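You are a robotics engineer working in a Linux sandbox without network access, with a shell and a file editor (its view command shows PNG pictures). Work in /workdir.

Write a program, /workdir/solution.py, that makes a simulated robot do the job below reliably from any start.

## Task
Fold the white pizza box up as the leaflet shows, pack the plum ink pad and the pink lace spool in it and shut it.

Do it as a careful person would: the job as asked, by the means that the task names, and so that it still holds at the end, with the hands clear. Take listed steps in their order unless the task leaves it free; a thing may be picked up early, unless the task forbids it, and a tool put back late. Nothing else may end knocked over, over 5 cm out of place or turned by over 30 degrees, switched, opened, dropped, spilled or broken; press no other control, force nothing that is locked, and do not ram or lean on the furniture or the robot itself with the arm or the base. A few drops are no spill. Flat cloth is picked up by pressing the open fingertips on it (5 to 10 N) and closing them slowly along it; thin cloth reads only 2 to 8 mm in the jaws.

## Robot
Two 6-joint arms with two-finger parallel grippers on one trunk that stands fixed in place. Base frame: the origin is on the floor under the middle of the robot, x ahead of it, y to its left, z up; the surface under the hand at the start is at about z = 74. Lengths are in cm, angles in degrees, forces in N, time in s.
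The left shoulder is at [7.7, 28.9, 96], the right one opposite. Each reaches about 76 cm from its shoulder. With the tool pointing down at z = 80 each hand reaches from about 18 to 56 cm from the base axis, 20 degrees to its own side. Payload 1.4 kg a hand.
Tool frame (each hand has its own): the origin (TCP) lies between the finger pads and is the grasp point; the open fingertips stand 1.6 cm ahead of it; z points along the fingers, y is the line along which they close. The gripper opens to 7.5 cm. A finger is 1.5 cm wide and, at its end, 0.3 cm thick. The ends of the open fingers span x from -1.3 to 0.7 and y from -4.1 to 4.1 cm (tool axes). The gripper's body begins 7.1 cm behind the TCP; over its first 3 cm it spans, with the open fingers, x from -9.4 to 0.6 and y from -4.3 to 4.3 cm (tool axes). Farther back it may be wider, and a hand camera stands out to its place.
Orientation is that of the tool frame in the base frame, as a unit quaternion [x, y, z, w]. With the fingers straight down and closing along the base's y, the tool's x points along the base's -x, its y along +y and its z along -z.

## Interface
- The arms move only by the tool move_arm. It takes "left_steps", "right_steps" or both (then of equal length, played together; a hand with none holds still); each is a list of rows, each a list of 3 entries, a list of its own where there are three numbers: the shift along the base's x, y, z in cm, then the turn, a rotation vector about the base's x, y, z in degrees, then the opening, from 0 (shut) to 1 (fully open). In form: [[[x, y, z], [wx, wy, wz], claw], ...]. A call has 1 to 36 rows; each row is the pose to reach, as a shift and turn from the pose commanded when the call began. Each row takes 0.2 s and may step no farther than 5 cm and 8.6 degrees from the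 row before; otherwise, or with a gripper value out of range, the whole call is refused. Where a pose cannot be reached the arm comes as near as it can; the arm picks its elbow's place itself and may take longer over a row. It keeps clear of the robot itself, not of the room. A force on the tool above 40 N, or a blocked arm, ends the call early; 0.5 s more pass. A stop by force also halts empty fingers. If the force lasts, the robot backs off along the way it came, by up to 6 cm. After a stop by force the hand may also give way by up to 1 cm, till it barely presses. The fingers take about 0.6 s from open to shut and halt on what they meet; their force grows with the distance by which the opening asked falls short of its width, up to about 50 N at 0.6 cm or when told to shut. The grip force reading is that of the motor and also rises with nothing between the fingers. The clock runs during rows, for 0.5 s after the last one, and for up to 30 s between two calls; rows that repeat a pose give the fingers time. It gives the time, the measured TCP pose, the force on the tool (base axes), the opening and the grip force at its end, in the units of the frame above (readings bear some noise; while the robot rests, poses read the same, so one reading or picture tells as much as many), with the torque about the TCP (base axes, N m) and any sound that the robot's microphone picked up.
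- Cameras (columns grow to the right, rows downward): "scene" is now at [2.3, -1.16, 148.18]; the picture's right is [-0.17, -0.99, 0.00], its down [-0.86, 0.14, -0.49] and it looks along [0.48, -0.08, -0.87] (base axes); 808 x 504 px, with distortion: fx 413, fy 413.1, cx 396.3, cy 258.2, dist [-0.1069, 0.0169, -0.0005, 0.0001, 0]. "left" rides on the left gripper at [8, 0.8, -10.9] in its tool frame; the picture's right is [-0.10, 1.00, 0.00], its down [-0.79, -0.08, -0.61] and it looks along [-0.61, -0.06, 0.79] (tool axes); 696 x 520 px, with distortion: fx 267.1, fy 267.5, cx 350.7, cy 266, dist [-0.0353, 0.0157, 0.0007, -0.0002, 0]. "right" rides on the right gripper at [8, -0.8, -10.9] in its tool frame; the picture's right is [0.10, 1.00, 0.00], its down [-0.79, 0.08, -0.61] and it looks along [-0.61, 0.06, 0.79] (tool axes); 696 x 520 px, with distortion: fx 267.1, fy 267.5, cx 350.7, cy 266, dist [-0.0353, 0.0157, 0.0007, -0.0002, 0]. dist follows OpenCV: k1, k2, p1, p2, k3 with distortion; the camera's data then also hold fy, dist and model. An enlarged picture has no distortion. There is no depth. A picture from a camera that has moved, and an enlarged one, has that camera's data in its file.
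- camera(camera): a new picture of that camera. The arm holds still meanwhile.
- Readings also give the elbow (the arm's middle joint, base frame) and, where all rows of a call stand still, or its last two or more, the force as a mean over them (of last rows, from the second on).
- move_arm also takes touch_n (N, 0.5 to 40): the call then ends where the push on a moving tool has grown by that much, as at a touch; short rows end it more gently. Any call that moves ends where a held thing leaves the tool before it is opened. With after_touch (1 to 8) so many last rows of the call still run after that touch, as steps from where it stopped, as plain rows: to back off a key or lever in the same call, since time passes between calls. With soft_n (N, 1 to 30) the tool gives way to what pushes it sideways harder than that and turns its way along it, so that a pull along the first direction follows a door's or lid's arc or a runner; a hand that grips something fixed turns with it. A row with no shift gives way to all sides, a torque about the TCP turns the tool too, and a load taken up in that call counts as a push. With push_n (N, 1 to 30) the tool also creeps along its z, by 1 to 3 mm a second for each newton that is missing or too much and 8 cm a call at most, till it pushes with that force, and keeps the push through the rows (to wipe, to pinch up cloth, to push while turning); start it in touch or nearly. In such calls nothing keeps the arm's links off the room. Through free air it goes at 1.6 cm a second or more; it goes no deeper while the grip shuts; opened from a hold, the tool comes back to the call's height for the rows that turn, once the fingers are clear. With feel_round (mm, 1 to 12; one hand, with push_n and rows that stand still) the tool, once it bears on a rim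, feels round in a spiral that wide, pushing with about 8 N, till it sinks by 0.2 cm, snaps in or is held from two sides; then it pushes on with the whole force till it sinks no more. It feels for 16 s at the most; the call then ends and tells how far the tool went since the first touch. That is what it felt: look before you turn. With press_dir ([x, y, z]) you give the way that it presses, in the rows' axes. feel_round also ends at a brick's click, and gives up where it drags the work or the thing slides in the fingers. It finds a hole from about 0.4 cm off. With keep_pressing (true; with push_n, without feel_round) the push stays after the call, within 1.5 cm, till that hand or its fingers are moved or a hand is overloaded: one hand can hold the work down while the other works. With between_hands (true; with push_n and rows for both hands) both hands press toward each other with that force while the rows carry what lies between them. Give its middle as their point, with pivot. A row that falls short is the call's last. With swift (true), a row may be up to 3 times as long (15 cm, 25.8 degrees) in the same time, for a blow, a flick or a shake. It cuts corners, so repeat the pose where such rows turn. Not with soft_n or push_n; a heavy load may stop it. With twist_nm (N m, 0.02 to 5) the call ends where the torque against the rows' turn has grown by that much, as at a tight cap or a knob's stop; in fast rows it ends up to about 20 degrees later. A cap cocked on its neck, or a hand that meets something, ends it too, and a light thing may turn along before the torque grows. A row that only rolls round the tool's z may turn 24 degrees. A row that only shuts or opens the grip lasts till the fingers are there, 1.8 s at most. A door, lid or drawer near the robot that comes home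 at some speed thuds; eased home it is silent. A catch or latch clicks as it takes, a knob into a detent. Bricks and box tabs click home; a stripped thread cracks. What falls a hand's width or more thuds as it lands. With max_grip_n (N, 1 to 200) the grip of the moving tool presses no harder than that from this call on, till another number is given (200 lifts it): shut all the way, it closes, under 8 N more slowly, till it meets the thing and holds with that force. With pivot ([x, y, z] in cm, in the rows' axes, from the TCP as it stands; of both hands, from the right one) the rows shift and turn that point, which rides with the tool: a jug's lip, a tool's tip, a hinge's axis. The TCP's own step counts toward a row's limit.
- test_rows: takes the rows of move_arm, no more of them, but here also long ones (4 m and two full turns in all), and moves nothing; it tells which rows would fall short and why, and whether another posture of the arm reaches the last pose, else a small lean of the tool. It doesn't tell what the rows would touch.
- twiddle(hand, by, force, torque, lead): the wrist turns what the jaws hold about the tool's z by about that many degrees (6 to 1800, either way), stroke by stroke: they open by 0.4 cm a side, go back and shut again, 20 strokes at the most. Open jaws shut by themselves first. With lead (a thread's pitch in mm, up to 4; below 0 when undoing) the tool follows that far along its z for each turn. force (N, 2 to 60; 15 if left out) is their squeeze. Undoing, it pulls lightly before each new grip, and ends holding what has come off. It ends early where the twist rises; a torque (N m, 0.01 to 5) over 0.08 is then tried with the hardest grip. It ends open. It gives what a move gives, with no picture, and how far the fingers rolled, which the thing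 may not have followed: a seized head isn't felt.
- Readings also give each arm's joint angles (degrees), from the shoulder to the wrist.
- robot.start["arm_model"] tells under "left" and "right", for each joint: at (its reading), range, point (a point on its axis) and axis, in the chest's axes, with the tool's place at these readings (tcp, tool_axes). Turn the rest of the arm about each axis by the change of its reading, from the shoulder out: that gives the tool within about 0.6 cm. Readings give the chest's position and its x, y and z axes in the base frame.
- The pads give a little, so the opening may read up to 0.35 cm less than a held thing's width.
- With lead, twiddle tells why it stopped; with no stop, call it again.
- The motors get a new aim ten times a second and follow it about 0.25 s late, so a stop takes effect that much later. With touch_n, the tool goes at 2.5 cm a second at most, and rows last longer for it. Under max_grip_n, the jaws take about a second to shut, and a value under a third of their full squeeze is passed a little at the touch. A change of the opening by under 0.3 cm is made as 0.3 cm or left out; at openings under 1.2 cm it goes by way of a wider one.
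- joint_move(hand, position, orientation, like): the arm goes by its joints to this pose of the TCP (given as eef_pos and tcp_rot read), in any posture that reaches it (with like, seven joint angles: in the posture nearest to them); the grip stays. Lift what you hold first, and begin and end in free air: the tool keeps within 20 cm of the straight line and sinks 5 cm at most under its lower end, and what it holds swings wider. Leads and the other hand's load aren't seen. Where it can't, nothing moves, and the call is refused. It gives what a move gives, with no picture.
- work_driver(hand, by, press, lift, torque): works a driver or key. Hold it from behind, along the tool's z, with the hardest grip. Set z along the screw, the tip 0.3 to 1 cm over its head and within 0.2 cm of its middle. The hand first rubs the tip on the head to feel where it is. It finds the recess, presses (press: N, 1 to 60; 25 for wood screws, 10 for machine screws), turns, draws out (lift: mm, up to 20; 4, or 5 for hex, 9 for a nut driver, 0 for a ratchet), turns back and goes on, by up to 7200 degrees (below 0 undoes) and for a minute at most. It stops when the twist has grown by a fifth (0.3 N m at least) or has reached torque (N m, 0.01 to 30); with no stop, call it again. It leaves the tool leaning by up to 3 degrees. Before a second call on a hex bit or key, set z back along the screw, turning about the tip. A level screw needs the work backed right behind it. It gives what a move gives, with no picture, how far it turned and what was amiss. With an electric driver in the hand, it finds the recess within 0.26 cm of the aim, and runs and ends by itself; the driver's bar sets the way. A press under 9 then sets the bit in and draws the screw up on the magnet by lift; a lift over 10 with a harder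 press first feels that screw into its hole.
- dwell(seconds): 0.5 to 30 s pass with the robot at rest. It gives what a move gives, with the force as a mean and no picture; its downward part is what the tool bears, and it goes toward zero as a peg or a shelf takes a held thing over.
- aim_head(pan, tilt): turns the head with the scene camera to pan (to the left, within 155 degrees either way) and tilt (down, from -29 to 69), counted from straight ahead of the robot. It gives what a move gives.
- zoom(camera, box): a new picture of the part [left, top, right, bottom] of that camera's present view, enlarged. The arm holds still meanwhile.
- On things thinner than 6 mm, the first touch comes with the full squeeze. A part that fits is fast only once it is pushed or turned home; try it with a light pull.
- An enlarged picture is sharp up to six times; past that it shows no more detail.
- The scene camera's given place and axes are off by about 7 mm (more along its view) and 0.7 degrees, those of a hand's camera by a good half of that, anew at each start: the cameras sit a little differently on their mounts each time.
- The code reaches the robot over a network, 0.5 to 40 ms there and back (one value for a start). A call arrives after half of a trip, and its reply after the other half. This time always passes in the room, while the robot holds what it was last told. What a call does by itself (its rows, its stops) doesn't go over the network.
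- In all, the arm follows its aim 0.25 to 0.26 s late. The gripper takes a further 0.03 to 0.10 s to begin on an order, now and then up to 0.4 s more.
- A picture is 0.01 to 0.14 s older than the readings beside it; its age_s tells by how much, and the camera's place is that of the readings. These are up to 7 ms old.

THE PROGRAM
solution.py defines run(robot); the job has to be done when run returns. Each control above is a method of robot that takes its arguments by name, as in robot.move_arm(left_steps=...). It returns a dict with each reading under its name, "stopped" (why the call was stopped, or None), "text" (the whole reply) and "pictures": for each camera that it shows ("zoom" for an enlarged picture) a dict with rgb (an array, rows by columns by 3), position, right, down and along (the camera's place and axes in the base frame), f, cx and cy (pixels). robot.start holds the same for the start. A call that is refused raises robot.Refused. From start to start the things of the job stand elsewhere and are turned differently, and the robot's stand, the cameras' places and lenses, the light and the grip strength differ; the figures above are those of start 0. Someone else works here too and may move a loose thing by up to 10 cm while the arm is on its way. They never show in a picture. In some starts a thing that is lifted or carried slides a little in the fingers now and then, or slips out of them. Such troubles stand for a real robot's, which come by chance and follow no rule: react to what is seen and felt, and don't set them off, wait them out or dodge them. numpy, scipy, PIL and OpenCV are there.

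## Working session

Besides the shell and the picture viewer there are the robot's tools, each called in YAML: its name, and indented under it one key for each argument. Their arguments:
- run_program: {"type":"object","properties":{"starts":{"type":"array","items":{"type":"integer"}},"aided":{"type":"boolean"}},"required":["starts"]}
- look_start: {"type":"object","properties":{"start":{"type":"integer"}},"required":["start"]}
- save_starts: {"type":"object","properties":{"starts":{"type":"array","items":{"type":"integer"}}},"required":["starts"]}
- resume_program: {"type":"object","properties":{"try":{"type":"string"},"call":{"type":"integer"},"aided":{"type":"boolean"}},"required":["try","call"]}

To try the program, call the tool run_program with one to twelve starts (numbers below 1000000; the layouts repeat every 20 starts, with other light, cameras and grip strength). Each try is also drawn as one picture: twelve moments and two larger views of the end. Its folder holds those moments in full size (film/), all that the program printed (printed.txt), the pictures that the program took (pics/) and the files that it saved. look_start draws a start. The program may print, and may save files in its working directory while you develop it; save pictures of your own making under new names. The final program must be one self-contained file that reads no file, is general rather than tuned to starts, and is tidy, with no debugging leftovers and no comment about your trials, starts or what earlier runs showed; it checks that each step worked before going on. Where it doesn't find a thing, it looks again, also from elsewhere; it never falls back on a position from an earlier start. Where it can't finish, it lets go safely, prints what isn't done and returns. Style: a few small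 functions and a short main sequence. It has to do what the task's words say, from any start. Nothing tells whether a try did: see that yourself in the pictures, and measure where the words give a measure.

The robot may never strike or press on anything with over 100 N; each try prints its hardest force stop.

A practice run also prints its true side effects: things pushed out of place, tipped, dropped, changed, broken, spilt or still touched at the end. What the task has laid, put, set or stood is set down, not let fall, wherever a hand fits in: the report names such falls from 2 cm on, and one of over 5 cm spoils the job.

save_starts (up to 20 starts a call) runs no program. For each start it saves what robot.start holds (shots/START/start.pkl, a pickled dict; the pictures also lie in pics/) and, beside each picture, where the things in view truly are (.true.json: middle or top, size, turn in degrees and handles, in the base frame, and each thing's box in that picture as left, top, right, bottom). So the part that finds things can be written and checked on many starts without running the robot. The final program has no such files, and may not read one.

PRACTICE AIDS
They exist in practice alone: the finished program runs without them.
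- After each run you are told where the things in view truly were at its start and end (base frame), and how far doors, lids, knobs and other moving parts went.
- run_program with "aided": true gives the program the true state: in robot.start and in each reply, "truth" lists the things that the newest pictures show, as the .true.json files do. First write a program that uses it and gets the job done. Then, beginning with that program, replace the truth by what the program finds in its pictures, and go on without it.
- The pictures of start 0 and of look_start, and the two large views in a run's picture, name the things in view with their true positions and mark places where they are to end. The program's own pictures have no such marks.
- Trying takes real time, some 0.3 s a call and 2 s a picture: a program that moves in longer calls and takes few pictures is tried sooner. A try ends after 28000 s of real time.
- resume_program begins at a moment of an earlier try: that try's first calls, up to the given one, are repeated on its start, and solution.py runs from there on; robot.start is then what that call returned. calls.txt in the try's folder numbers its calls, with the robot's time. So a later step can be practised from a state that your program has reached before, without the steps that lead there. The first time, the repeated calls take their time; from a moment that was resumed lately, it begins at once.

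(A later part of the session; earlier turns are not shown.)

```bash
cd /workdir && cat src/f_packing.py src/g_main.py; cat dev/debug.py dev/b.py dev/x2.py dev/x3.py dev/x5.py dev/load.py dev/tr.sh; ls dev; ls runs | tail -12
```

```text
# ---------------------------------------------------------------- the items

SPOTS = {PAD.name: (2.6, 2.1), SPOOL.name: (-2.6, -3.8)}
LANE = ((-16.5, -32.0), (-16.0, -8.0))     # the way past the lid
GRIP_HEIGHT = 0.4


def is_packed(cell, item, place):
    """Whether the item lies in the tray, clear of where the wings and the flap come down."""
    u, v, _ = ((item.rim @ turn(place[2] * UP).T + [*place[:2], TABLE] - cell.box[0]) @ cell.box[1]).T
    return abs(u).max() < 7.8 and v.min() > -8.2 and v.max() < 6.8


def hand_view(cell, hand):
    cam = Camera(cell.call("camera", camera=hand)["pictures"][hand])
    return cell.model[hand].camera(cam, cell.read(hand))


def locate(cell, item):
    """Looks for an item on its side of the table, then all over it, then from the hands."""
    def area(*sides):
        return cell.picture(np.array([(x, y, TABLE) for x in (22, 62) for y in sides]))

    s = SIGN[item.hand]
    for view in (lambda: area(12 * s, 52 * s), lambda: area(-22, 22), lambda: hand_view(cell, item.hand),
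                 lambda: area(-12 * s, -52 * s), lambda: hand_view(cell, OTHER[item.hand])):
        place = find_item(view(), item)
        if place is not None:
            cell.items[item.name] = (item, place)
            return place
    raise Stopped(f"the {item.name} is not in sight")


def over_item(cell, item, place, w, opening):
    """The hand upright over an item's middle, its fingertips w above the table."""
    def margin(way):
        q = joints(item.hand, *cell.model[item.hand].order(way))
        return min(np.minimum(q - LIMITS[:, 0], LIMITS[:, 1] - q).min(), 12)

    turns = (0, 180) if item is PAD else (0, 30, 60)
    azimuths = [(place[2] + 90) % 180 - 90 + 90 * SIGN[item.hand] if item is PAD else 90 * SIGN[item.hand]]
    options = [attitude(azimuths[0] + SIGN[item.hand] * more, 0, tilt) for tilt in (0, 5, -5, 10, -10) for more in turns]
    R = max(options, key=lambda R: margin(way_in(WORLD, (*place[:2], 1), R)))
    return way_in(WORLD, np.array([*place[:2], w]) + 0.9 * R[:, 0], R, opening)


def pick(cell, item):
    hand, place = item.hand, locate(cell, item)
    for _ in range(4):
        cell.go(hand, cell.swing(hand, over_item(cell, item, place, 8, OPEN)))
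        cell.go(hand, [over_item(cell, item, place, 4.5, OPEN)] * 2)
        before, place = place, find_item(hand_view(cell, hand), item, place)
        if place is None:
            raise Stopped(f"the {item.name} is gone")
        if math.dist(place[:2], before[:2]) < 1.5:
            break
    cell.go(hand, [over_item(cell, item, place, w, OPEN) for w in (3, GRIP_HEIGHT, GRIP_HEIGHT)], cm=1)
    cell.go(hand, [over_item(cell, item, place, GRIP_HEIGHT, 0)] * 7, max_grip_n=14)
    check_grip(cell, item)
    del cell.items[item.name]
    return place


def check_grip(cell, item):
    if abs(cell.width(item.hand) - item.width) > 0.8:
        raise Stopped(f"the {item.name} is not in the fingers")


def low_route(cell, stops):
    """Points (x, y, height) along these stops, just high enough to clear the box and the other item."""
    points = np.vstack([np.linspace(a, b, int(math.dist(a, b) / 1.5) + 2) for a, b in zip(stops, stops[1:])])
    tops = np.vstack([rim_of(cell.box, cell.angles), *([*place[:2], TABLE + item.height] for item, place in cell.items.values())])
    near = np.linalg.norm(points[:, None] - tops[:, :2], axis=2) < 6.5
    over_trunk = np.interp(points[:, 0], (26, 30), (4.8, 2))
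    return np.column_stack([points, np.maximum(np.where(near, tops[:, 2] - TABLE, 0).max(1), over_trunk) + 1.3])


def bring(cell, item, start, stops, end, level):
    """Carries the item that is held from start by the stops to end, and sets it down there."""
    hand, first, last = item.hand, over_item(cell, item, start, GRIP_HEIGHT, 0), over_item(cell, item, end, GRIP_HEIGHT + level, 0)
    route = low_route(cell, [start[:2], *stops, end[:2]])
    turns = np.linspace(joints(hand, first.p, first.R)[5], joints(hand, last.p, last.R)[5], len(route))
    ways = []
    for (x, y, w), share, roll in zip(route, np.linspace(0, 1, len(route)), turns):
        q = joints(hand, first.p + (x - start[0], y - start[1], 0), first.R)
        R = links(hand, np.r_[q[:5], roll]).R if share < 1 else last.R
        ways.append(way_in(WORLD, np.array([x, y, w + GRIP_HEIGHT]) + 0.9 * R[:, 0], R))
    cell.go(hand, ways, cm=2)
    check_grip(cell, item)
    cell.go(hand, [last._replace(p=last.p + 0.8 * UP)], cm=1.5)
    check_grip(cell, item)
    cell.go(hand, [last._replace(force=-3 * UP)] * 2, cm=0.4)
    loose = last._replace(opening=item.width + 1.3)
    clear = loose._replace(p=last.p + 7 * UP)
    cell.go(hand, [loose] * 4 + [clear, cell.raised(hand, clear)], cm=2)
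    cell.park(hand)


def put_aside(cell, item):
    """Moves an item that lies where the blank is to be folded to a bare spot beside that."""
    start, s = pick(cell, item), SIGN[item.hand]
    x, y = GRID[..., 0], GRID[..., 1]
    merit = np.minimum(cell.bare, 6) - 0.03 * abs(x - start[0]) - abs(s * y - 35) / 4 - 9 * ((x > 52) | (x < cell.table_edge + 4) | (x < 28))
    end = np.array([*GRID[np.unravel_index(merit.argmax(), merit.shape)][:2], 0])
    bring(cell, item, start, [], end, 0)


def try_packing(cell):
    """The poses that packing passes through; the weight of the item keeps them over the table."""
    for item, _ in cell.items.values():
        stops = [(*stop, 6) for stop in LANE if item is SPOOL] + [(*SPOTS[item.name], 1)]
        cell.go(item.hand, [cell.way(stop, attitude(90 * SIGN[item.hand]), OPEN, force=-1.5 * UP) for stop in stops])
        cell.park(item.hand)


def pack(cell, item):
    def on_table(u, v):
        return (cell.box[0] + cell.box[1] @ (u, v, 0))[:2]

    start = pick(cell, item)
    stops = [on_table(*stop) for stop in LANE] if ((start[:2] - cell.box[0][:2]) @ cell.box[1][:2, 1]) < -15 else []
    bring(cell, item, start, stops, np.array([*on_table(*SPOTS[item.name]), place_of(cell.box)[2]]), CARD)


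# ---------------------------------------------------------------- the job

Step = namedtuple("Step", "what act limits clicks", defaults=[0])


def tray_steps():
    for s in (-1, 1):
        yield Step(f"crease the {SIDE[s]} side", partial(crease_side, s=s), {SIDE[s]: (9, 125)})
    for s, side in SIDE.items():
        yield Step(f"stand the {side} side up", partial(raise_side, s=s), {side: (87, 105)})
    for hand in HANDS:
        for s in SIDE:
            yield Step(f"fold the {ear_name(s, hand)} in", partial(fold_ear, s=s, hand=hand), {ear_name(s, hand): (74, 110)})
    yield Step("lift the front", lift_front, {"front+inner": (8, 250)})
    yield Step("raise the front wall", raise_front, {"front": (22, 125)})
    yield Step("lock the inner wall", roll_front, {"front": (84, 96)}, clicks=1)


def lid_steps():
    yield Step("raise the back wall", raise_back, {"back": (30, 100)})
    for s in (-1, 1):
        yield Step(f"fold the {SIDE[s]} wing in", partial(fold_wing, s=s), {SIDE[s] + " wing": (83, 110)})
    yield Step("fold the flap in", fold_flap, {"flap": (50, 100)})


def withdraw(cell):
    """Lets go of whatever the hands hold and takes them away, the right one first."""
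    cell.pinching = False
    for hand in HANDS[::-1]:
        p, R = cell.model[hand].tool(joints(hand, *cell.read(hand)))
        here = Way(p + 0.2 * UP, R, cell.width(hand), TIP, np.zeros(3))
        loose = here._replace(opening=min(here.opening + 2, OPEN))
        back = loose._replace(p=p - 7 * R[:, 2] + UP)
        if p[2] < TABLE + 20:
            with suppress(Stopped):
                cell.go(hand, [here, loose, loose, loose, back, back._replace(p=np.r_[back.p[:2], max(back.p[2], TABLE + 14)])], cm=2)
        with suppress(Stopped):
            cell.park(hand)


def is_done(cell, step):
    return cell.clicks >= step.clicks and all(low <= sum(cell.angles[name] for name in names.split("+")) <= high
                                              for names, (low, high) in step.limits.items())


def make_room(cell, act, shift, berth=0.0):
    """Brings the box to where the arms have room for an act."""
    for _ in range(4):
        place = Rehearsal(cell, act, berth).best_place()
        if abs((place - place_of(cell.box)) * [1, 1, 0.4]).max() < 1:
            return
        shift(cell, place)


def achieve(cell, step, shift):
    """Does a step till it is seen to be done."""
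    for attempt in range(4):
        if is_done(cell, step):
            return
        act = partial(step.act, attempt=attempt)
        try:
            make_room(cell, act, shift)
            act(cell)
        except Stopped:
            withdraw(cell)
            with suppress(Stopped):
                cell.look(*"+".join(step.limits).split("+"))
    if not is_done(cell, step):
        raise Unfinished(step.what)


def persist(cell, what, attempt):
    """Repeats an attempt till it says that it has worked."""
    for _ in range(5):
        try:
            if attempt():
                return
        except Stopped:
            withdraw(cell)
    raise Unfinished(what)


def clear_away(cell, item):
    if SIGN[item.hand] * locate(cell, item)[1] > item.keep_off:
        return True
    put_aside(cell, item)
    return False


def stow(cell, item):
    if not cell.pinching:
        cell.look()
        if is_packed(cell, item, locate(cell, item)):
            del cell.items[item.name]
            return True
    make_room(cell, try_packing, carry, berth=8)
    release_front(cell)
    pack(cell, item)
    return False


def prepare(cell):
    persist(cell, "find the flat box", partial(survey, cell))
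    for hand in HANDS:
        persist(cell, f"measure the {hand} arm", partial(calibrate, cell, hand))
    for item in (PAD, SPOOL):
        persist(cell, f"move the {item.name} out of the way", partial(clear_away, cell, item))


def do_job(cell):
    for step in tray_steps():
        achieve(cell, step, drag)
    for step in lid_steps():
        achieve(cell, step, carry)
    for item in (PAD, SPOOL):
        persist(cell, f"pack the {item.name}", partial(stow, cell, item))
    achieve(cell, Step("shut the lid", shut, {"back": (78, 100), "back+lid": (173, 195)}), carry)


def run(robot):
    cell = Cell(robot)
    try:
        prepare(cell)
        do_job(cell)
    except Unfinished as step:
        withdraw(cell)
        print(f"Not done: {step}, and what comes after it.")


# ================================================================ DEV LAYER
import pickle, base64, zlib, time, signal
np.set_printoptions(precision=2, suppress=True, linewidth=200)
NAMES = {"left side": "far", "right side": "near", "left front ear": "far front ear", "right front ear": "near front ear", "left back ear": "far back ear", "right back ear": "near back ear", "front wall": "front", "wall top": "top", "inner wall": "inner", "back wall": "back", "lid": "lid", "lid flap": "flap", "left lid wing": "far wing", "right lid wing": "near wing"}
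SHORT = lambda n: n if " " not in n else "".join(w[0] for w in n.split())
class DBG: calls = 0; log = []; marks = {}; told = {}; verbose = 0; lines = []; looks = []
def say(*a, level=0):
    s = re.sub(r"\[ +", "[", re.sub(" +", " ", " ".join(map(str, a))))
    DBG.lines.append(s)
    if level <= DBG.verbose: print(s)
def truth(cell):
    t = cell.reply.get("truth") or []
    return {x["name"].replace("white pizza box ", ""): x for x in (t["things"] if isinstance(t, dict) else t)}
def true_place(cell):
    b = truth(cell).get("white pizza box")
    return None if not b or "centre" not in b else np.array([*b["centre"][:2], (b["yaw"] + 360) % 360 - 180, b["tilt"]])
def true_angles(cell):
    T = truth(cell); return {v: T[k]["now"] for k, v in NAMES.items() if k in T and "now" in T[k]}
_call = Cell.call
def call(self, control, **k):
    r = _call(self, control, **k); DBG.calls += 1
    A = true_angles(self); ch = {n: a for n, a in A.items() if abs(a - DBG.told.get(n, 0)) >= 1.5}; DBG.told.update(ch)
    import traceback
    where = "<".join(f.name for f in traceback.extract_stack()[::-1] if f.name not in ("call", "play", "move", "go", "<module>", "<lambda>", "run", "achieve", "_achieve", "look_", "do_job", "experiment", "persist", "prepare", "touch_", "bear_") and "solution" in f.filename)[:26]
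    DBG.log.append((DBG.calls, control, where, dict(self.aim), {a: b for a, b in r.items() if a not in ("pictures", "arm_model")}))
    heard = [l for l in r["text"].split("\n") if "heard" in l]
    if control == "move_arm":
        s = f"#{DBG.calls} {where}"
        for h in HANDS:
            if h + "_steps" in k and self.read(h)[0][2] < 90: s += f" {h[0].upper()}{self.box[1].T @ (self.model[h].tool(joints(h, *self.read(h)))[0] - self.box[0])}|{np.linalg.norm(r[h + '_wrist_force']):.0f} w{self.width(h):.1f}"
        say(s, true_place(self), *(f"{SHORT(n)}={a:.0f}" for n, a in ch.items()), *heard, level=2)
    if r["stopped"] or "out of reach" in r["text"]: say(f"#{DBG.calls} {where} STOP", (r["stopped"] or "")[:110], [l[:150] for l in r["text"].split("\n") if "out of reach" in l], level=1 if "left the tool" in (r["stopped"] or "") else 0)
    return r
Cell.call = call
_fit = fit_box
_play = Cell.play
def play(self, rows, options):
    left = _play(self, rows, options)
    if DBG.lines and re.match(r"#\d+ (raise_side|lift_edge|hold_down)", DBG.lines[-1]):
        h = next(iter(rows[0])); DBG.lines[-1] += re.sub(" +", " ", f" F{np.round(self.box[1].T @ self.feel(h, TIP)[1], 1)}")
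    return left
Cell.play = play
def fit_box(*a):
    out = _fit(*a); DBG.fit = out[2]; DBG.looks.append((DBG.calls, a[0].p, a[0].R, a[3:], out)); return out
_look = Cell.look
def look_(self, *free, **expected):
    try: return _look(self, *free, **expected)
    finally:
        A, tp = true_angles(self), true_place(self)
        say(f"#{DBG.calls} look", np.round(place_of(self.box), 1), "" if tp is None else np.round(place_of(self.box) - tp[:3], 1), f"fit {DBG.fit:.2f}", *(f"{SHORT(n)}={self.angles[n]:.0f}" + (f"/{A[n]:.0f}" if n in A else "") for n in (*free, *expected)), level=1)
Cell.look = look_
_touch = Cell.touch
def touch_(self, hand, way):
    z = self.model[hand].x[2]; _touch(self, hand, way); say(f"touch {hand} {self.model[hand].x[2] - z:.2f}", level=1)
Cell.touch = touch_
def mark(cell, tag):
    d = {k: v for k, v in cell.__dict__.items() if k not in ("robot", "reply", "model", "eye", "items")}
    d.update(x={h: (m.x, 0) for h, m in cell.model.items()}, eye={**cell.eye.__dict__, "image": None}, items={n: p for n, (_, p) in cell.items.items()}, calls=DBG.calls)
    DBG.marks[tag] = zlib.compress(pickle.dumps(d)); say("MARK", tag, DBG.calls, level=1)
def restore(cell, blob):
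    d = pickle.loads(zlib.decompress(blob))
    for h, (x, droop) in d.pop("x").items(): cell.model[h].x = x
    cell.eye = Camera.__new__(Camera); cell.eye.__dict__.update(d.pop("eye"), image=np.zeros((504, 808, 3), np.float32))
    cell.items = {n: (PAD if n == PAD.name else SPOOL, p) for n, p in d.pop("items").items()}
    DBG.calls = d.pop("calls"); cell.__dict__.update(d)
    return cell
def flush():
    pickle.dump(DBG.marks, open("marks.pkl", "wb")); pickle.dump((DBG.log, DBG.looks), open("log.pkl", "wb")); open("trace.txt", "w").write("\n".join(DBG.lines))
_Stopped_init = Stopped.__init__
def _stopped(self, *a): _Stopped_init(self, *a); say("Stopped:", str(a[0])[:60])
Stopped.__init__ = _stopped
_achieve = achieve
class Enough(Exception): pass
DBG.until = None
def achieve(cell, step, shift):
    if is_done(cell, step): return
    n = DBG.calls
    try: _achieve(cell, step, shift)
    finally:
        A = true_angles(cell)
        say(f"== {step.what} #{n}-{DBG.calls} at", np.round(place_of(cell.box)), *(f"{SHORT(k)}={cell.angles[k]:.0f}" + (f"/{A[k]:.0f}" if k in A else "") for k in "+".join(step.limits).split("+")))
    mark(cell, step.what)
    if DBG.until and DBG.until in step.what: raise Enough()
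_persist = persist
def persist(cell, what, attempt):
    n = DBG.calls; _persist(cell, what, attempt); say(f"== {what} #{n}-{DBG.calls}", level=0 if "pack" in what or DBG.calls - n > 40 else 1); mark(cell, what)
    if DBG.until and DBG.until in what: raise Enough()
def run(robot):
    import resource; resource.setrlimit(resource.RLIMIT_CPU, (1500, 1500))
    DBG.calls = 0; DBG.log = []; DBG.marks = {}; DBG.told = {}; DBG.lines = []; DBG.looks = []
    cell = Cell(robot); t = time.time()
    if STATE: restore(cell, base64.b64decode(STATE))
    try: experiment(cell)
    except (Unfinished, Stopped, Enough) as why: say("ENDED:", why)
    finally: say(f"calls {DBG.calls} real {time.time() - t:.0f}s"); flush()
#!/usr/bin/env python3
"""b.py exp.py [rundir tag]: src + dev layer + experiment -> solution.py"""
import sys,glob,pickle,base64,zlib
src=''.join(open(f).read() for f in sorted(glob.glob('/workdir/src/*.py')))+open('/workdir/dev/debug.py').read()
state=None
if len(sys.argv)>2:
    blob=pickle.load(open(glob.glob(f'/workdir/runs/{sys.argv[2]}')[0]+'/marks.pkl','rb'))[sys.argv[3]]
    state=base64.b64encode(blob); print('resume call',pickle.loads(zlib.decompress(blob))['calls'],len(state))
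src+=f'STATE={state!r}\n'+open('/workdir/dev/'+sys.argv[1]).read()
compile(src,'solution.py','exec'); open('/workdir/solution.py','w').write(src)
def experiment(cell):
    DBG.verbose = 0
    do_job(cell)
def experiment(cell):
    DBG.verbose=-1
    try: prepare(cell); do_job(cell); print("ALL DONE", DBG.calls)
    except Unfinished as why: withdraw(cell); print("UNFINISHED", why, DBG.calls)
def experiment(cell):
    DBG.verbose = 0; DBG.until = "stand the near"
    do_job(cell)
"""exec this to get the final program's names (offline work)"""
import sys,pickle,json,glob,time
_src=''.join(open(f).read() for f in sorted(glob.glob('/workdir/src/*.py')))
open('/tmp/all.py','w').write(_src)
exec(compile(_src,'/tmp/all.py','exec'))
np.set_printoptions(precision=2,suppress=True,linewidth=200)
class Dummy:
    start=pickle.load(open('/workdir/shots/17/start.pkl','rb'))
def states():
    """(step, angles before) through the job"""
    c=Cell(Dummy()); c.distances=np.full(GRID.shape[:2],50.0); out=[]
    for st in [*tray_steps(),*lid_steps(),Step('shut',shut,{})]:
        out.append((st,dict(c.angles)))
        r=Rehearsal(c,partial(st.act,attempt=0)); c.angles=r.angles
        if 'lift the front' in st.what: c.angles['front']=3
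    return out
import zlib
def pic(path):
    p=json.load(open(path[:-4]+'.json')); p['rgb']=cv2.imread(path)[...,::-1].copy(); return p
def cell_of(run,tag='ready'):
    d=pickle.loads(zlib.decompress(pickle.load(open(glob.glob(f'/workdir/runs/{run}')[0]+'/marks.pkl','rb'))[tag])); cell=Cell(Dummy())
    for h,(x,droop) in d.pop("x").items(): cell.model[h].x=x
    cell.eye=Camera.__new__(Camera); cell.eye.__dict__.update(d.pop("eye"),image=np.zeros((504,808,3),np.float32))
    cell.items={n:(PAD if n==PAD.name else SPOOL,p) for n,p in d.pop("items").items()}; d.pop('calls'); cell.__dict__.update(d); return cell
def log_of(run): return pickle.load(open(glob.glob(f'/workdir/runs/{run}')[0]+'/log.pkl','rb'))
def sheet(ims,cols=3,w=530,out='/tmp/a.png'):
    ims=[cv2.imread(p) if isinstance(p,str) else np.ascontiguousarray(p[...,::-1]) for p in ims]
    ims=[cv2.resize(i,(w,int(w*i.shape[0]/i.shape[1])),interpolation=cv2.INTER_AREA) for i in ims]
    h=max(i.shape[0] for i in ims); S=np.zeros(((len(ims)+cols-1)//cols*h,cols*w,3),np.uint8)
    for k,i in enumerate(ims): S[k//cols*h:k//cols*h+i.shape[0],k%cols*w:(k%cols+1)*w]=i
    cv2.imwrite(out,S)
def look_data(run,n):
    """camera, evidence, cell args of the look that ended at call n"""
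    log,looks=log_of(run); d=glob.glob(f'/workdir/runs/{run}')[0]
    k,p,R,args,out=[l for l in looks if l[0]==n][-1]
    i=[j for j,l in enumerate(looks) if l[0]==n][-1]
    zs=sorted(glob.glob(d+'/pics/*zoom.png'),key=lambda s:int(s.split('/')[-1].split('_')[0])); allz=[x[0] for x in log if x[1]=='zoom']
    cam=Camera(pic(zs[len(zs)-len(allz)+allz.index(n)])).at(p,R)
    r=[x[4] for x in log if x[0]==n][0]
    arms=[links(h,joints(h,np.array(r[h+'_eef_pos']),Rotation.from_quat(r[h+'_tcp_rot']).as_matrix())) for h in HANDS]
    return cam,card_evidence(cam,hidden_by_robot(cam,arms)),args,out,r
def overlay(cam,ev,place,angles):
    im=np.clip(cam.image,0,255).astype(np.uint8); m=drawn(cam,box_at(*place),angles,np.zeros(ev.shape,np.uint8))&3
    e=np.dstack([(127+120*ev).astype(np.uint8)]*3); cv2.drawContours(e,cv2.findContours(m,cv2.RETR_LIST,cv2.CHAIN_APPROX_NONE)[0],-1,(255,0,0),1)
    return im,e
#!/bin/bash
# tr.sh run lo hi [exclude]
awk -v lo=$2 -v hi=$3 '{n=substr($1,2)+0} $1~/^#/{keep=(n>=lo&&n<=hi)} keep' /workdir/runs/$1*/trace.txt | grep -v "${4:-touch\|hold_down\|park\|stop_hold\|MARK}" | sed 's/STOP stopped in row \([0-9]*\) (\([a-z]*\) hand): the held thing left.*/left-tool \1 \2/; s/roll_front/rf/; s/raise_front/Rf/; s/\. /  /g; s/  */ /g' | cut -c1-150
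ang.py
b.py
body.npz
boxm.py
build.sh
cal.py
chk.py
coll.npy
debug.py
e1.py
e10.py
e11.py
e12.py
e13.py
e14.py
e15.py
e16.py
e17.py
e18.py
e19.py
e2.py
e20.py
e21.py
e22.py
e23.py
e24.py
e25.py
e26.py
e27.py
e28.py
e29.py
e3.py
e30.py
e31.py
e32.py
e33.py
e34.py
e35.py
e36.py
e37.py
e38.py
e39.py
e4.py
e40.py
e41.py
e42.py
e43.py
e5.py
e6.py
e7.py
e8.py
e9.py
errm.py
evalfit.py
flatfit.py
fmap.py
g3.py
kin.py
last.py
load.py
mk.py
mot.py
reach.py
rig.py
steps.py
sub.py
swings.py
tr.sh
viz.py
wd.py
x1.py
x2.py
x3.py
x4.py
x5.py
077_start22
078_start23
078_start24
079_start23
080_start23
080_start24
081_start24
082_start24
083_start23
083_start24
084_start23
084_start26
```

```bash
cd /workdir && mkdir -p bak && cp -r src bak/src_084
grep -n "==\|Stopped\|STOP" runs/084_start26/trace.txt | head -30 | cut -c1-260; dev/tr.sh 084_start26 90 150 "MARK" | head -80
```

```text
3:== find the flat box #0-7
21:== measure the left arm #7-37
39:== measure the right arm #37-67
41:Stopped: the plum ink pad is not in sight
44:Stopped: the plum ink pad is not in sight
47:Stopped: the plum ink pad is not in sight
50:== move the plum ink pad out of the way #67-89
52:== move the pink lace spool out of the way #89-90
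100:#131 lift_edge<crease_side STOP ['left hand out of reach, approached as far as the arm can: row 18 (row 18: the arm would meet the other arm; short by 1.2 cm and 0.0 degrees)']
101:Stopped: out of reach
103:#132 withdraw STOP ['right hand out of reach, approached as far as the arm can: row 1 (row 1: the arm would meet the other arm; short by 1.9 cm and 3.0 degrees)']
104:Stopped: out of reach
106:#133 park<withdraw STOP ['right hand out of reach, approached as far as the arm can: row 1 (row 1: the arm would meet the other arm; short by 3.0 cm and 3.0 degrees)']
107:Stopped: out of reach
109:#134 withdraw STOP ['left hand out of reach, approached as far as the arm can: row 1 (row 1: the arm would meet the other arm; short by 1.4 cm and 4.0 degrees)']
110:Stopped: out of reach
117:#141 hold_down<crease_side STOP stopped in row 5 (right hand): the force on the tool passed its limit at 43 N (the readings are from after the []
118:Stopped: stopped in row 5 (right hand): the force on the tool passed 
137:#160 lift_edge<crease_side STOP ['left hand out of reach, approached as far as the arm can: row 16 (row 16: the arm would meet the other arm; short by 0.7 cm and 0.0 degrees)']
138:Stopped: out of reach
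143:Stopped: the box does not look as it should
146:#169 drag<make_room STOP stopped in row 27 (left hand): the force on the tool passed its limit at 40 N (the readings are from after the []
147:Stopped: stopped in row 27 (left hand): the force on the tool passed 
149:#170 withdraw STOP stopped in row 1 (left hand): the force on the tool passed its limit at 40 N (the readings are from after the []
150:Stopped: stopped in row 1 (left hand): the force on the tool passed i
152:#171 park<withdraw STOP stopped in row 2 (left hand): the force on the tool passed its limit at 40 N (the readings are from after the []
153:Stopped: stopped in row 2 (left hand): the force on the tool passed i
155:#172 withdraw STOP stopped in row 2 (left hand): the force on the tool passed its limit at 40 N (the readings are from after the []
156:Stopped: stopped in row 2 (left hand): the force on the tool passed i
158:Stopped: the box does not look as it should
#91 drag<make_room L[-3.79 5.64 10.68]|3 w0.0 R[-3.97 -15.03 10.57]|7 w0.0 [51.2 12.3 11 0 ]
#92 look [51.4 12.7 11.5] [0.2 0.4 0.5] fit 1.00
#93 drag<make_room L[-3.7 5.67 2.59]|3 w0.0 R[-3.72 -15.03 2.84]|5 w0.0 [51.2 12.3 11 0 ]
#94 touch<drag<make_room L[-3.74 5.73 1.99]|2 w0.0 [51.2 12.3 11 0 ]
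#95 touch<drag<make_room L[-3.74 5.72 1.85]|6 w0.0 [51.2 12.3 11 0 ]
#96 touch<drag<make_room L[-3.75 5.73 1.77]|12 w0.0 [51.2 12.3 11 0 ]
touch left 0.07
#97 touch<drag<make_room R[-3.76 -15.09 2.08]|7 w0.0 [51.2 12.3 11 0 ]
#98 touch<drag<make_room R[-3.75 -15.14 2.05]|6 w0.0 [51.2 12.3 11 0 ]
#99 touch<drag<make_room R[-3.77 -15.12 1.99]|10 w0.0 [51.2 12.3 11 0 ]
#100 touch<drag<make_room R[-3.78 -15.12 1.94]|12 w0.0 [51.2 12.3 11 0 ]
touch right -0.19
#101 drag<make_room L[-10.08 10.16 1.92]|7 w0.0 R[-11.3 -10.32 1.88]|6 w0.0 [45.2 14.6 9 0 ]
#102 drag<make_room L[-10.06 10.22 10.54]|4 w0.0 R[-11.4 -10.61 10.29]|3 w0.0 [45.2 14.6 9 0 ]
#103 park<drag<make_room [45.2 14.6 9 0 ]
#104 look [45.4 15 8.7] [0.2 0.4 -0.3] fit 1.00
#105 drag<make_room L[-3.73 5.61 10.8 ]|2 w0.0 R[-3.9 -15.37 10.7 ]|7 w0.0 [45.2 14.6 9 0 ]
#106 look [45.4 15 8.7] [0.2 0.4 -0.3] fit 1.00
#107 drag<make_room L[-3.73 5.63 2.8 ]|4 w0.0 R[-3.8 -15.23 2.97]|3 w0.0 [45.2 14.6 9 0 ]
#108 touch<drag<make_room L[-3.77 5.59 1.99]|3 w0.0 [45.2 14.6 9 0 ]
#109 touch<drag<make_room L[-3.76 5.59 1.9 ]|11 w0.0 [45.2 14.6 9 0 ]
touch left -0.05
#110 touch<drag<make_room R[-3.8 -15.24 2.09]|2 w0.0 [45.2 14.6 9 0 ]
#111 touch<drag<make_room R[-3.8 -15.24 1.93]|5 w0.0 [45.2 14.6 9 0 ]
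#112 touch<drag<make_room R[-3.81 -15.26 1.85]|7 w0.0 [45.2 14.6 9 0 ]
#113 touch<drag<make_room R[-3.81 -15.27 1.81]|11 w0.0 [45.2 14.6 9 0 ]
touch right -0.01
#114 drag<make_room L[-5.42 5.89 1.83]|11 w0.0 R[-5.53 -14.86 1.84]|5 w0.0 [43.9 14.7 8 0 ]
#115 drag<make_room L[-4.94 5.73 10.41]|2 w0.0 R[-5.74 -14.97 10.41]|3 w0.0 [43.9 14.7 8 0 ]
#116 park<drag<make_room [43.9 14.7 8 0 ]
#117 look [44.1 15.1 8.2] [0.2 0.4 0.2] fit 1.00
#118 hold_down<crease_side R[-9.98 -4.09 10.68]|6 w0.0 [43.9 14.7 8 0 ] F[ 0.2 0.5 -1.3]
#119 look [44.1 15.1 8.2] [0.2 0.4 0.2] fit 1.00
#120 hold_down<crease_side R[-9.96 -4 1.99]|2 w0.0 [43.9 14.7 8 0 ] F[ 0.6 0.8 -3.3]
#121 hold_down<crease_side R[-9.88 -4.2 1.67]|18 w0.0 [43.9 14.7 8 0 ] F[ 2.8 0.2 -14.8]
#122 lift_edge<crease_side L[11.5 -3.43 3.09]|3 w6.0 [43.9 14.7 8 0 ] F[ 0.6 -2.1 -3.8]
#123 touch<lift_edge<crease_sid L[11.55 -3.39 2.03]|2 w6.0 [43.9 14.7 8 0 ]
#124 touch<lift_edge<crease_sid L[11.49 -3.39 1.86]|7 w6.0 [43.9 14.7 8 0 ]
#125 touch<lift_edge<crease_sid L[11.44 -3.5 1.84]|5 w6.0 [43.9 14.7 8 0 ]
#126 touch<lift_edge<crease_sid L[11.38 -3.56 1.78]|10 w6.0 [43.9 14.7 8 0 ]
#127 touch<lift_edge<crease_sid L[11.37 -3.59 1.74]|13 w6.0 [43.9 14.7 8 0 ]
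#128 touch<lift_edge<crease_sid L[11.38 -3.62 1.68]|13 w6.0 [43.9 14.7 8 0 ]
touch left 0.00
#129 lift_edge<crease_side L[11.22 -3.54 1.83]|7 w6.0 [43.9 14.7 8 0 ] F[-0.5 -0 -4.7]
#130 lift_edge<crease_side L[10.2 -3.61 1.72]|7 w6.1 [43.9 14.7 8 0 ] F[-10.6 0.7 -3.9]
#131 lift_edge<crease_side [42 14.5 8 38 ] far=8 near=38 back=12 lid=5 nw=4
#131 lift_edge<crease_side STOP ['left hand out of reach, approached as far as the arm can: row 18 (row 18: the arm would meet the other arm; short by
Stopped: out of reach
#132 withdraw R[-9.9 -4.19 1.68]|20 w0.0 [42 14.5 8 38 ]
#132 withdraw STOP ['right hand out of reach, approached as far as the arm can: row 1 (row 1: the arm would meet the other arm; short by 1.9 cm and 3.
Stopped: out of reach
#133 park<withdraw R[-8.3 -3.94 2.43]|24 w7.4 [43.9 14.7 8 2 ] far=1 near=2 back=0 lid=-0 nw=1
#133 park<withdraw STOP ['right hand out of reach, approached as far as the arm can: row 1 (row 1: the arm would meet the other arm; short by 3.0 cm a
Stopped: out of reach
#134 withdraw [43.9 14.7 8 2 ]
#134 withdraw STOP ['left hand out of reach, approached as far as the arm can: row 1 (row 1: the arm would meet the other arm; short by 1.4 cm and 4.0
Stopped: out of reach
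#135 park<withdraw [43.9 14.7 8 2 ]
#137 look [44.3 15.3 8.2] [0.4 0.6 0.2] fit 0.99 near=-6/2
#138 hold_down<crease_side R[-12.04 -5.52 8.59]|6 w0.0 [44 14.2 10 0 ] near=9 F[ 0.9 0 21.1]
#139 look [44.5 14.6 10.6] [0.5 0.4 0.6] fit 0.96
#140 hold_down<crease_side R[-12.38 -5.51 1.38]|30 w0.0 [44 14.2 10 4 ] near=4 F[ 5.4 4 -7.3]
#141 hold_down<crease_side R[-12.43 -5.42 1.78]|16 w0.1 [43.9 14.1 9 3 ]
#141 hold_down<crease_side STOP stopped in row 5 (right hand): the force on the tool passed its limit at 43 N (the readings are from after the []
Stopped: stopped in row 5 (right hand): the force on the tool passed 
#142 withdraw R[-13.08 -7.96 12.92]|3 w2.0 [42.8 14.2 13 0 ] near=9
#143 park<withdraw [42.8 14.2 13 0 ]
#145 park<withdraw [42.8 14.2 13 0 ]
#147 look [43.1 14.5 13.5] [0.3 0.3 0.5] fit 1.00 near=8/9
#148 hold_down<crease_side R[-10.02 -3.9 10.79]|2 w0.0 [42.8 14.2 13 0 ] F[ 0.6 0.5 -2.8]
#149 look [43.1 14.5 13.7] [0.3 0.3 0.7] fit 1.00
#150 hold_down<crease_side R[-9.93 -4.04 2.14]|4 w0.0 [42.8 14.2 13 0 ] F[ 1.2 1.4 -6.4]
```

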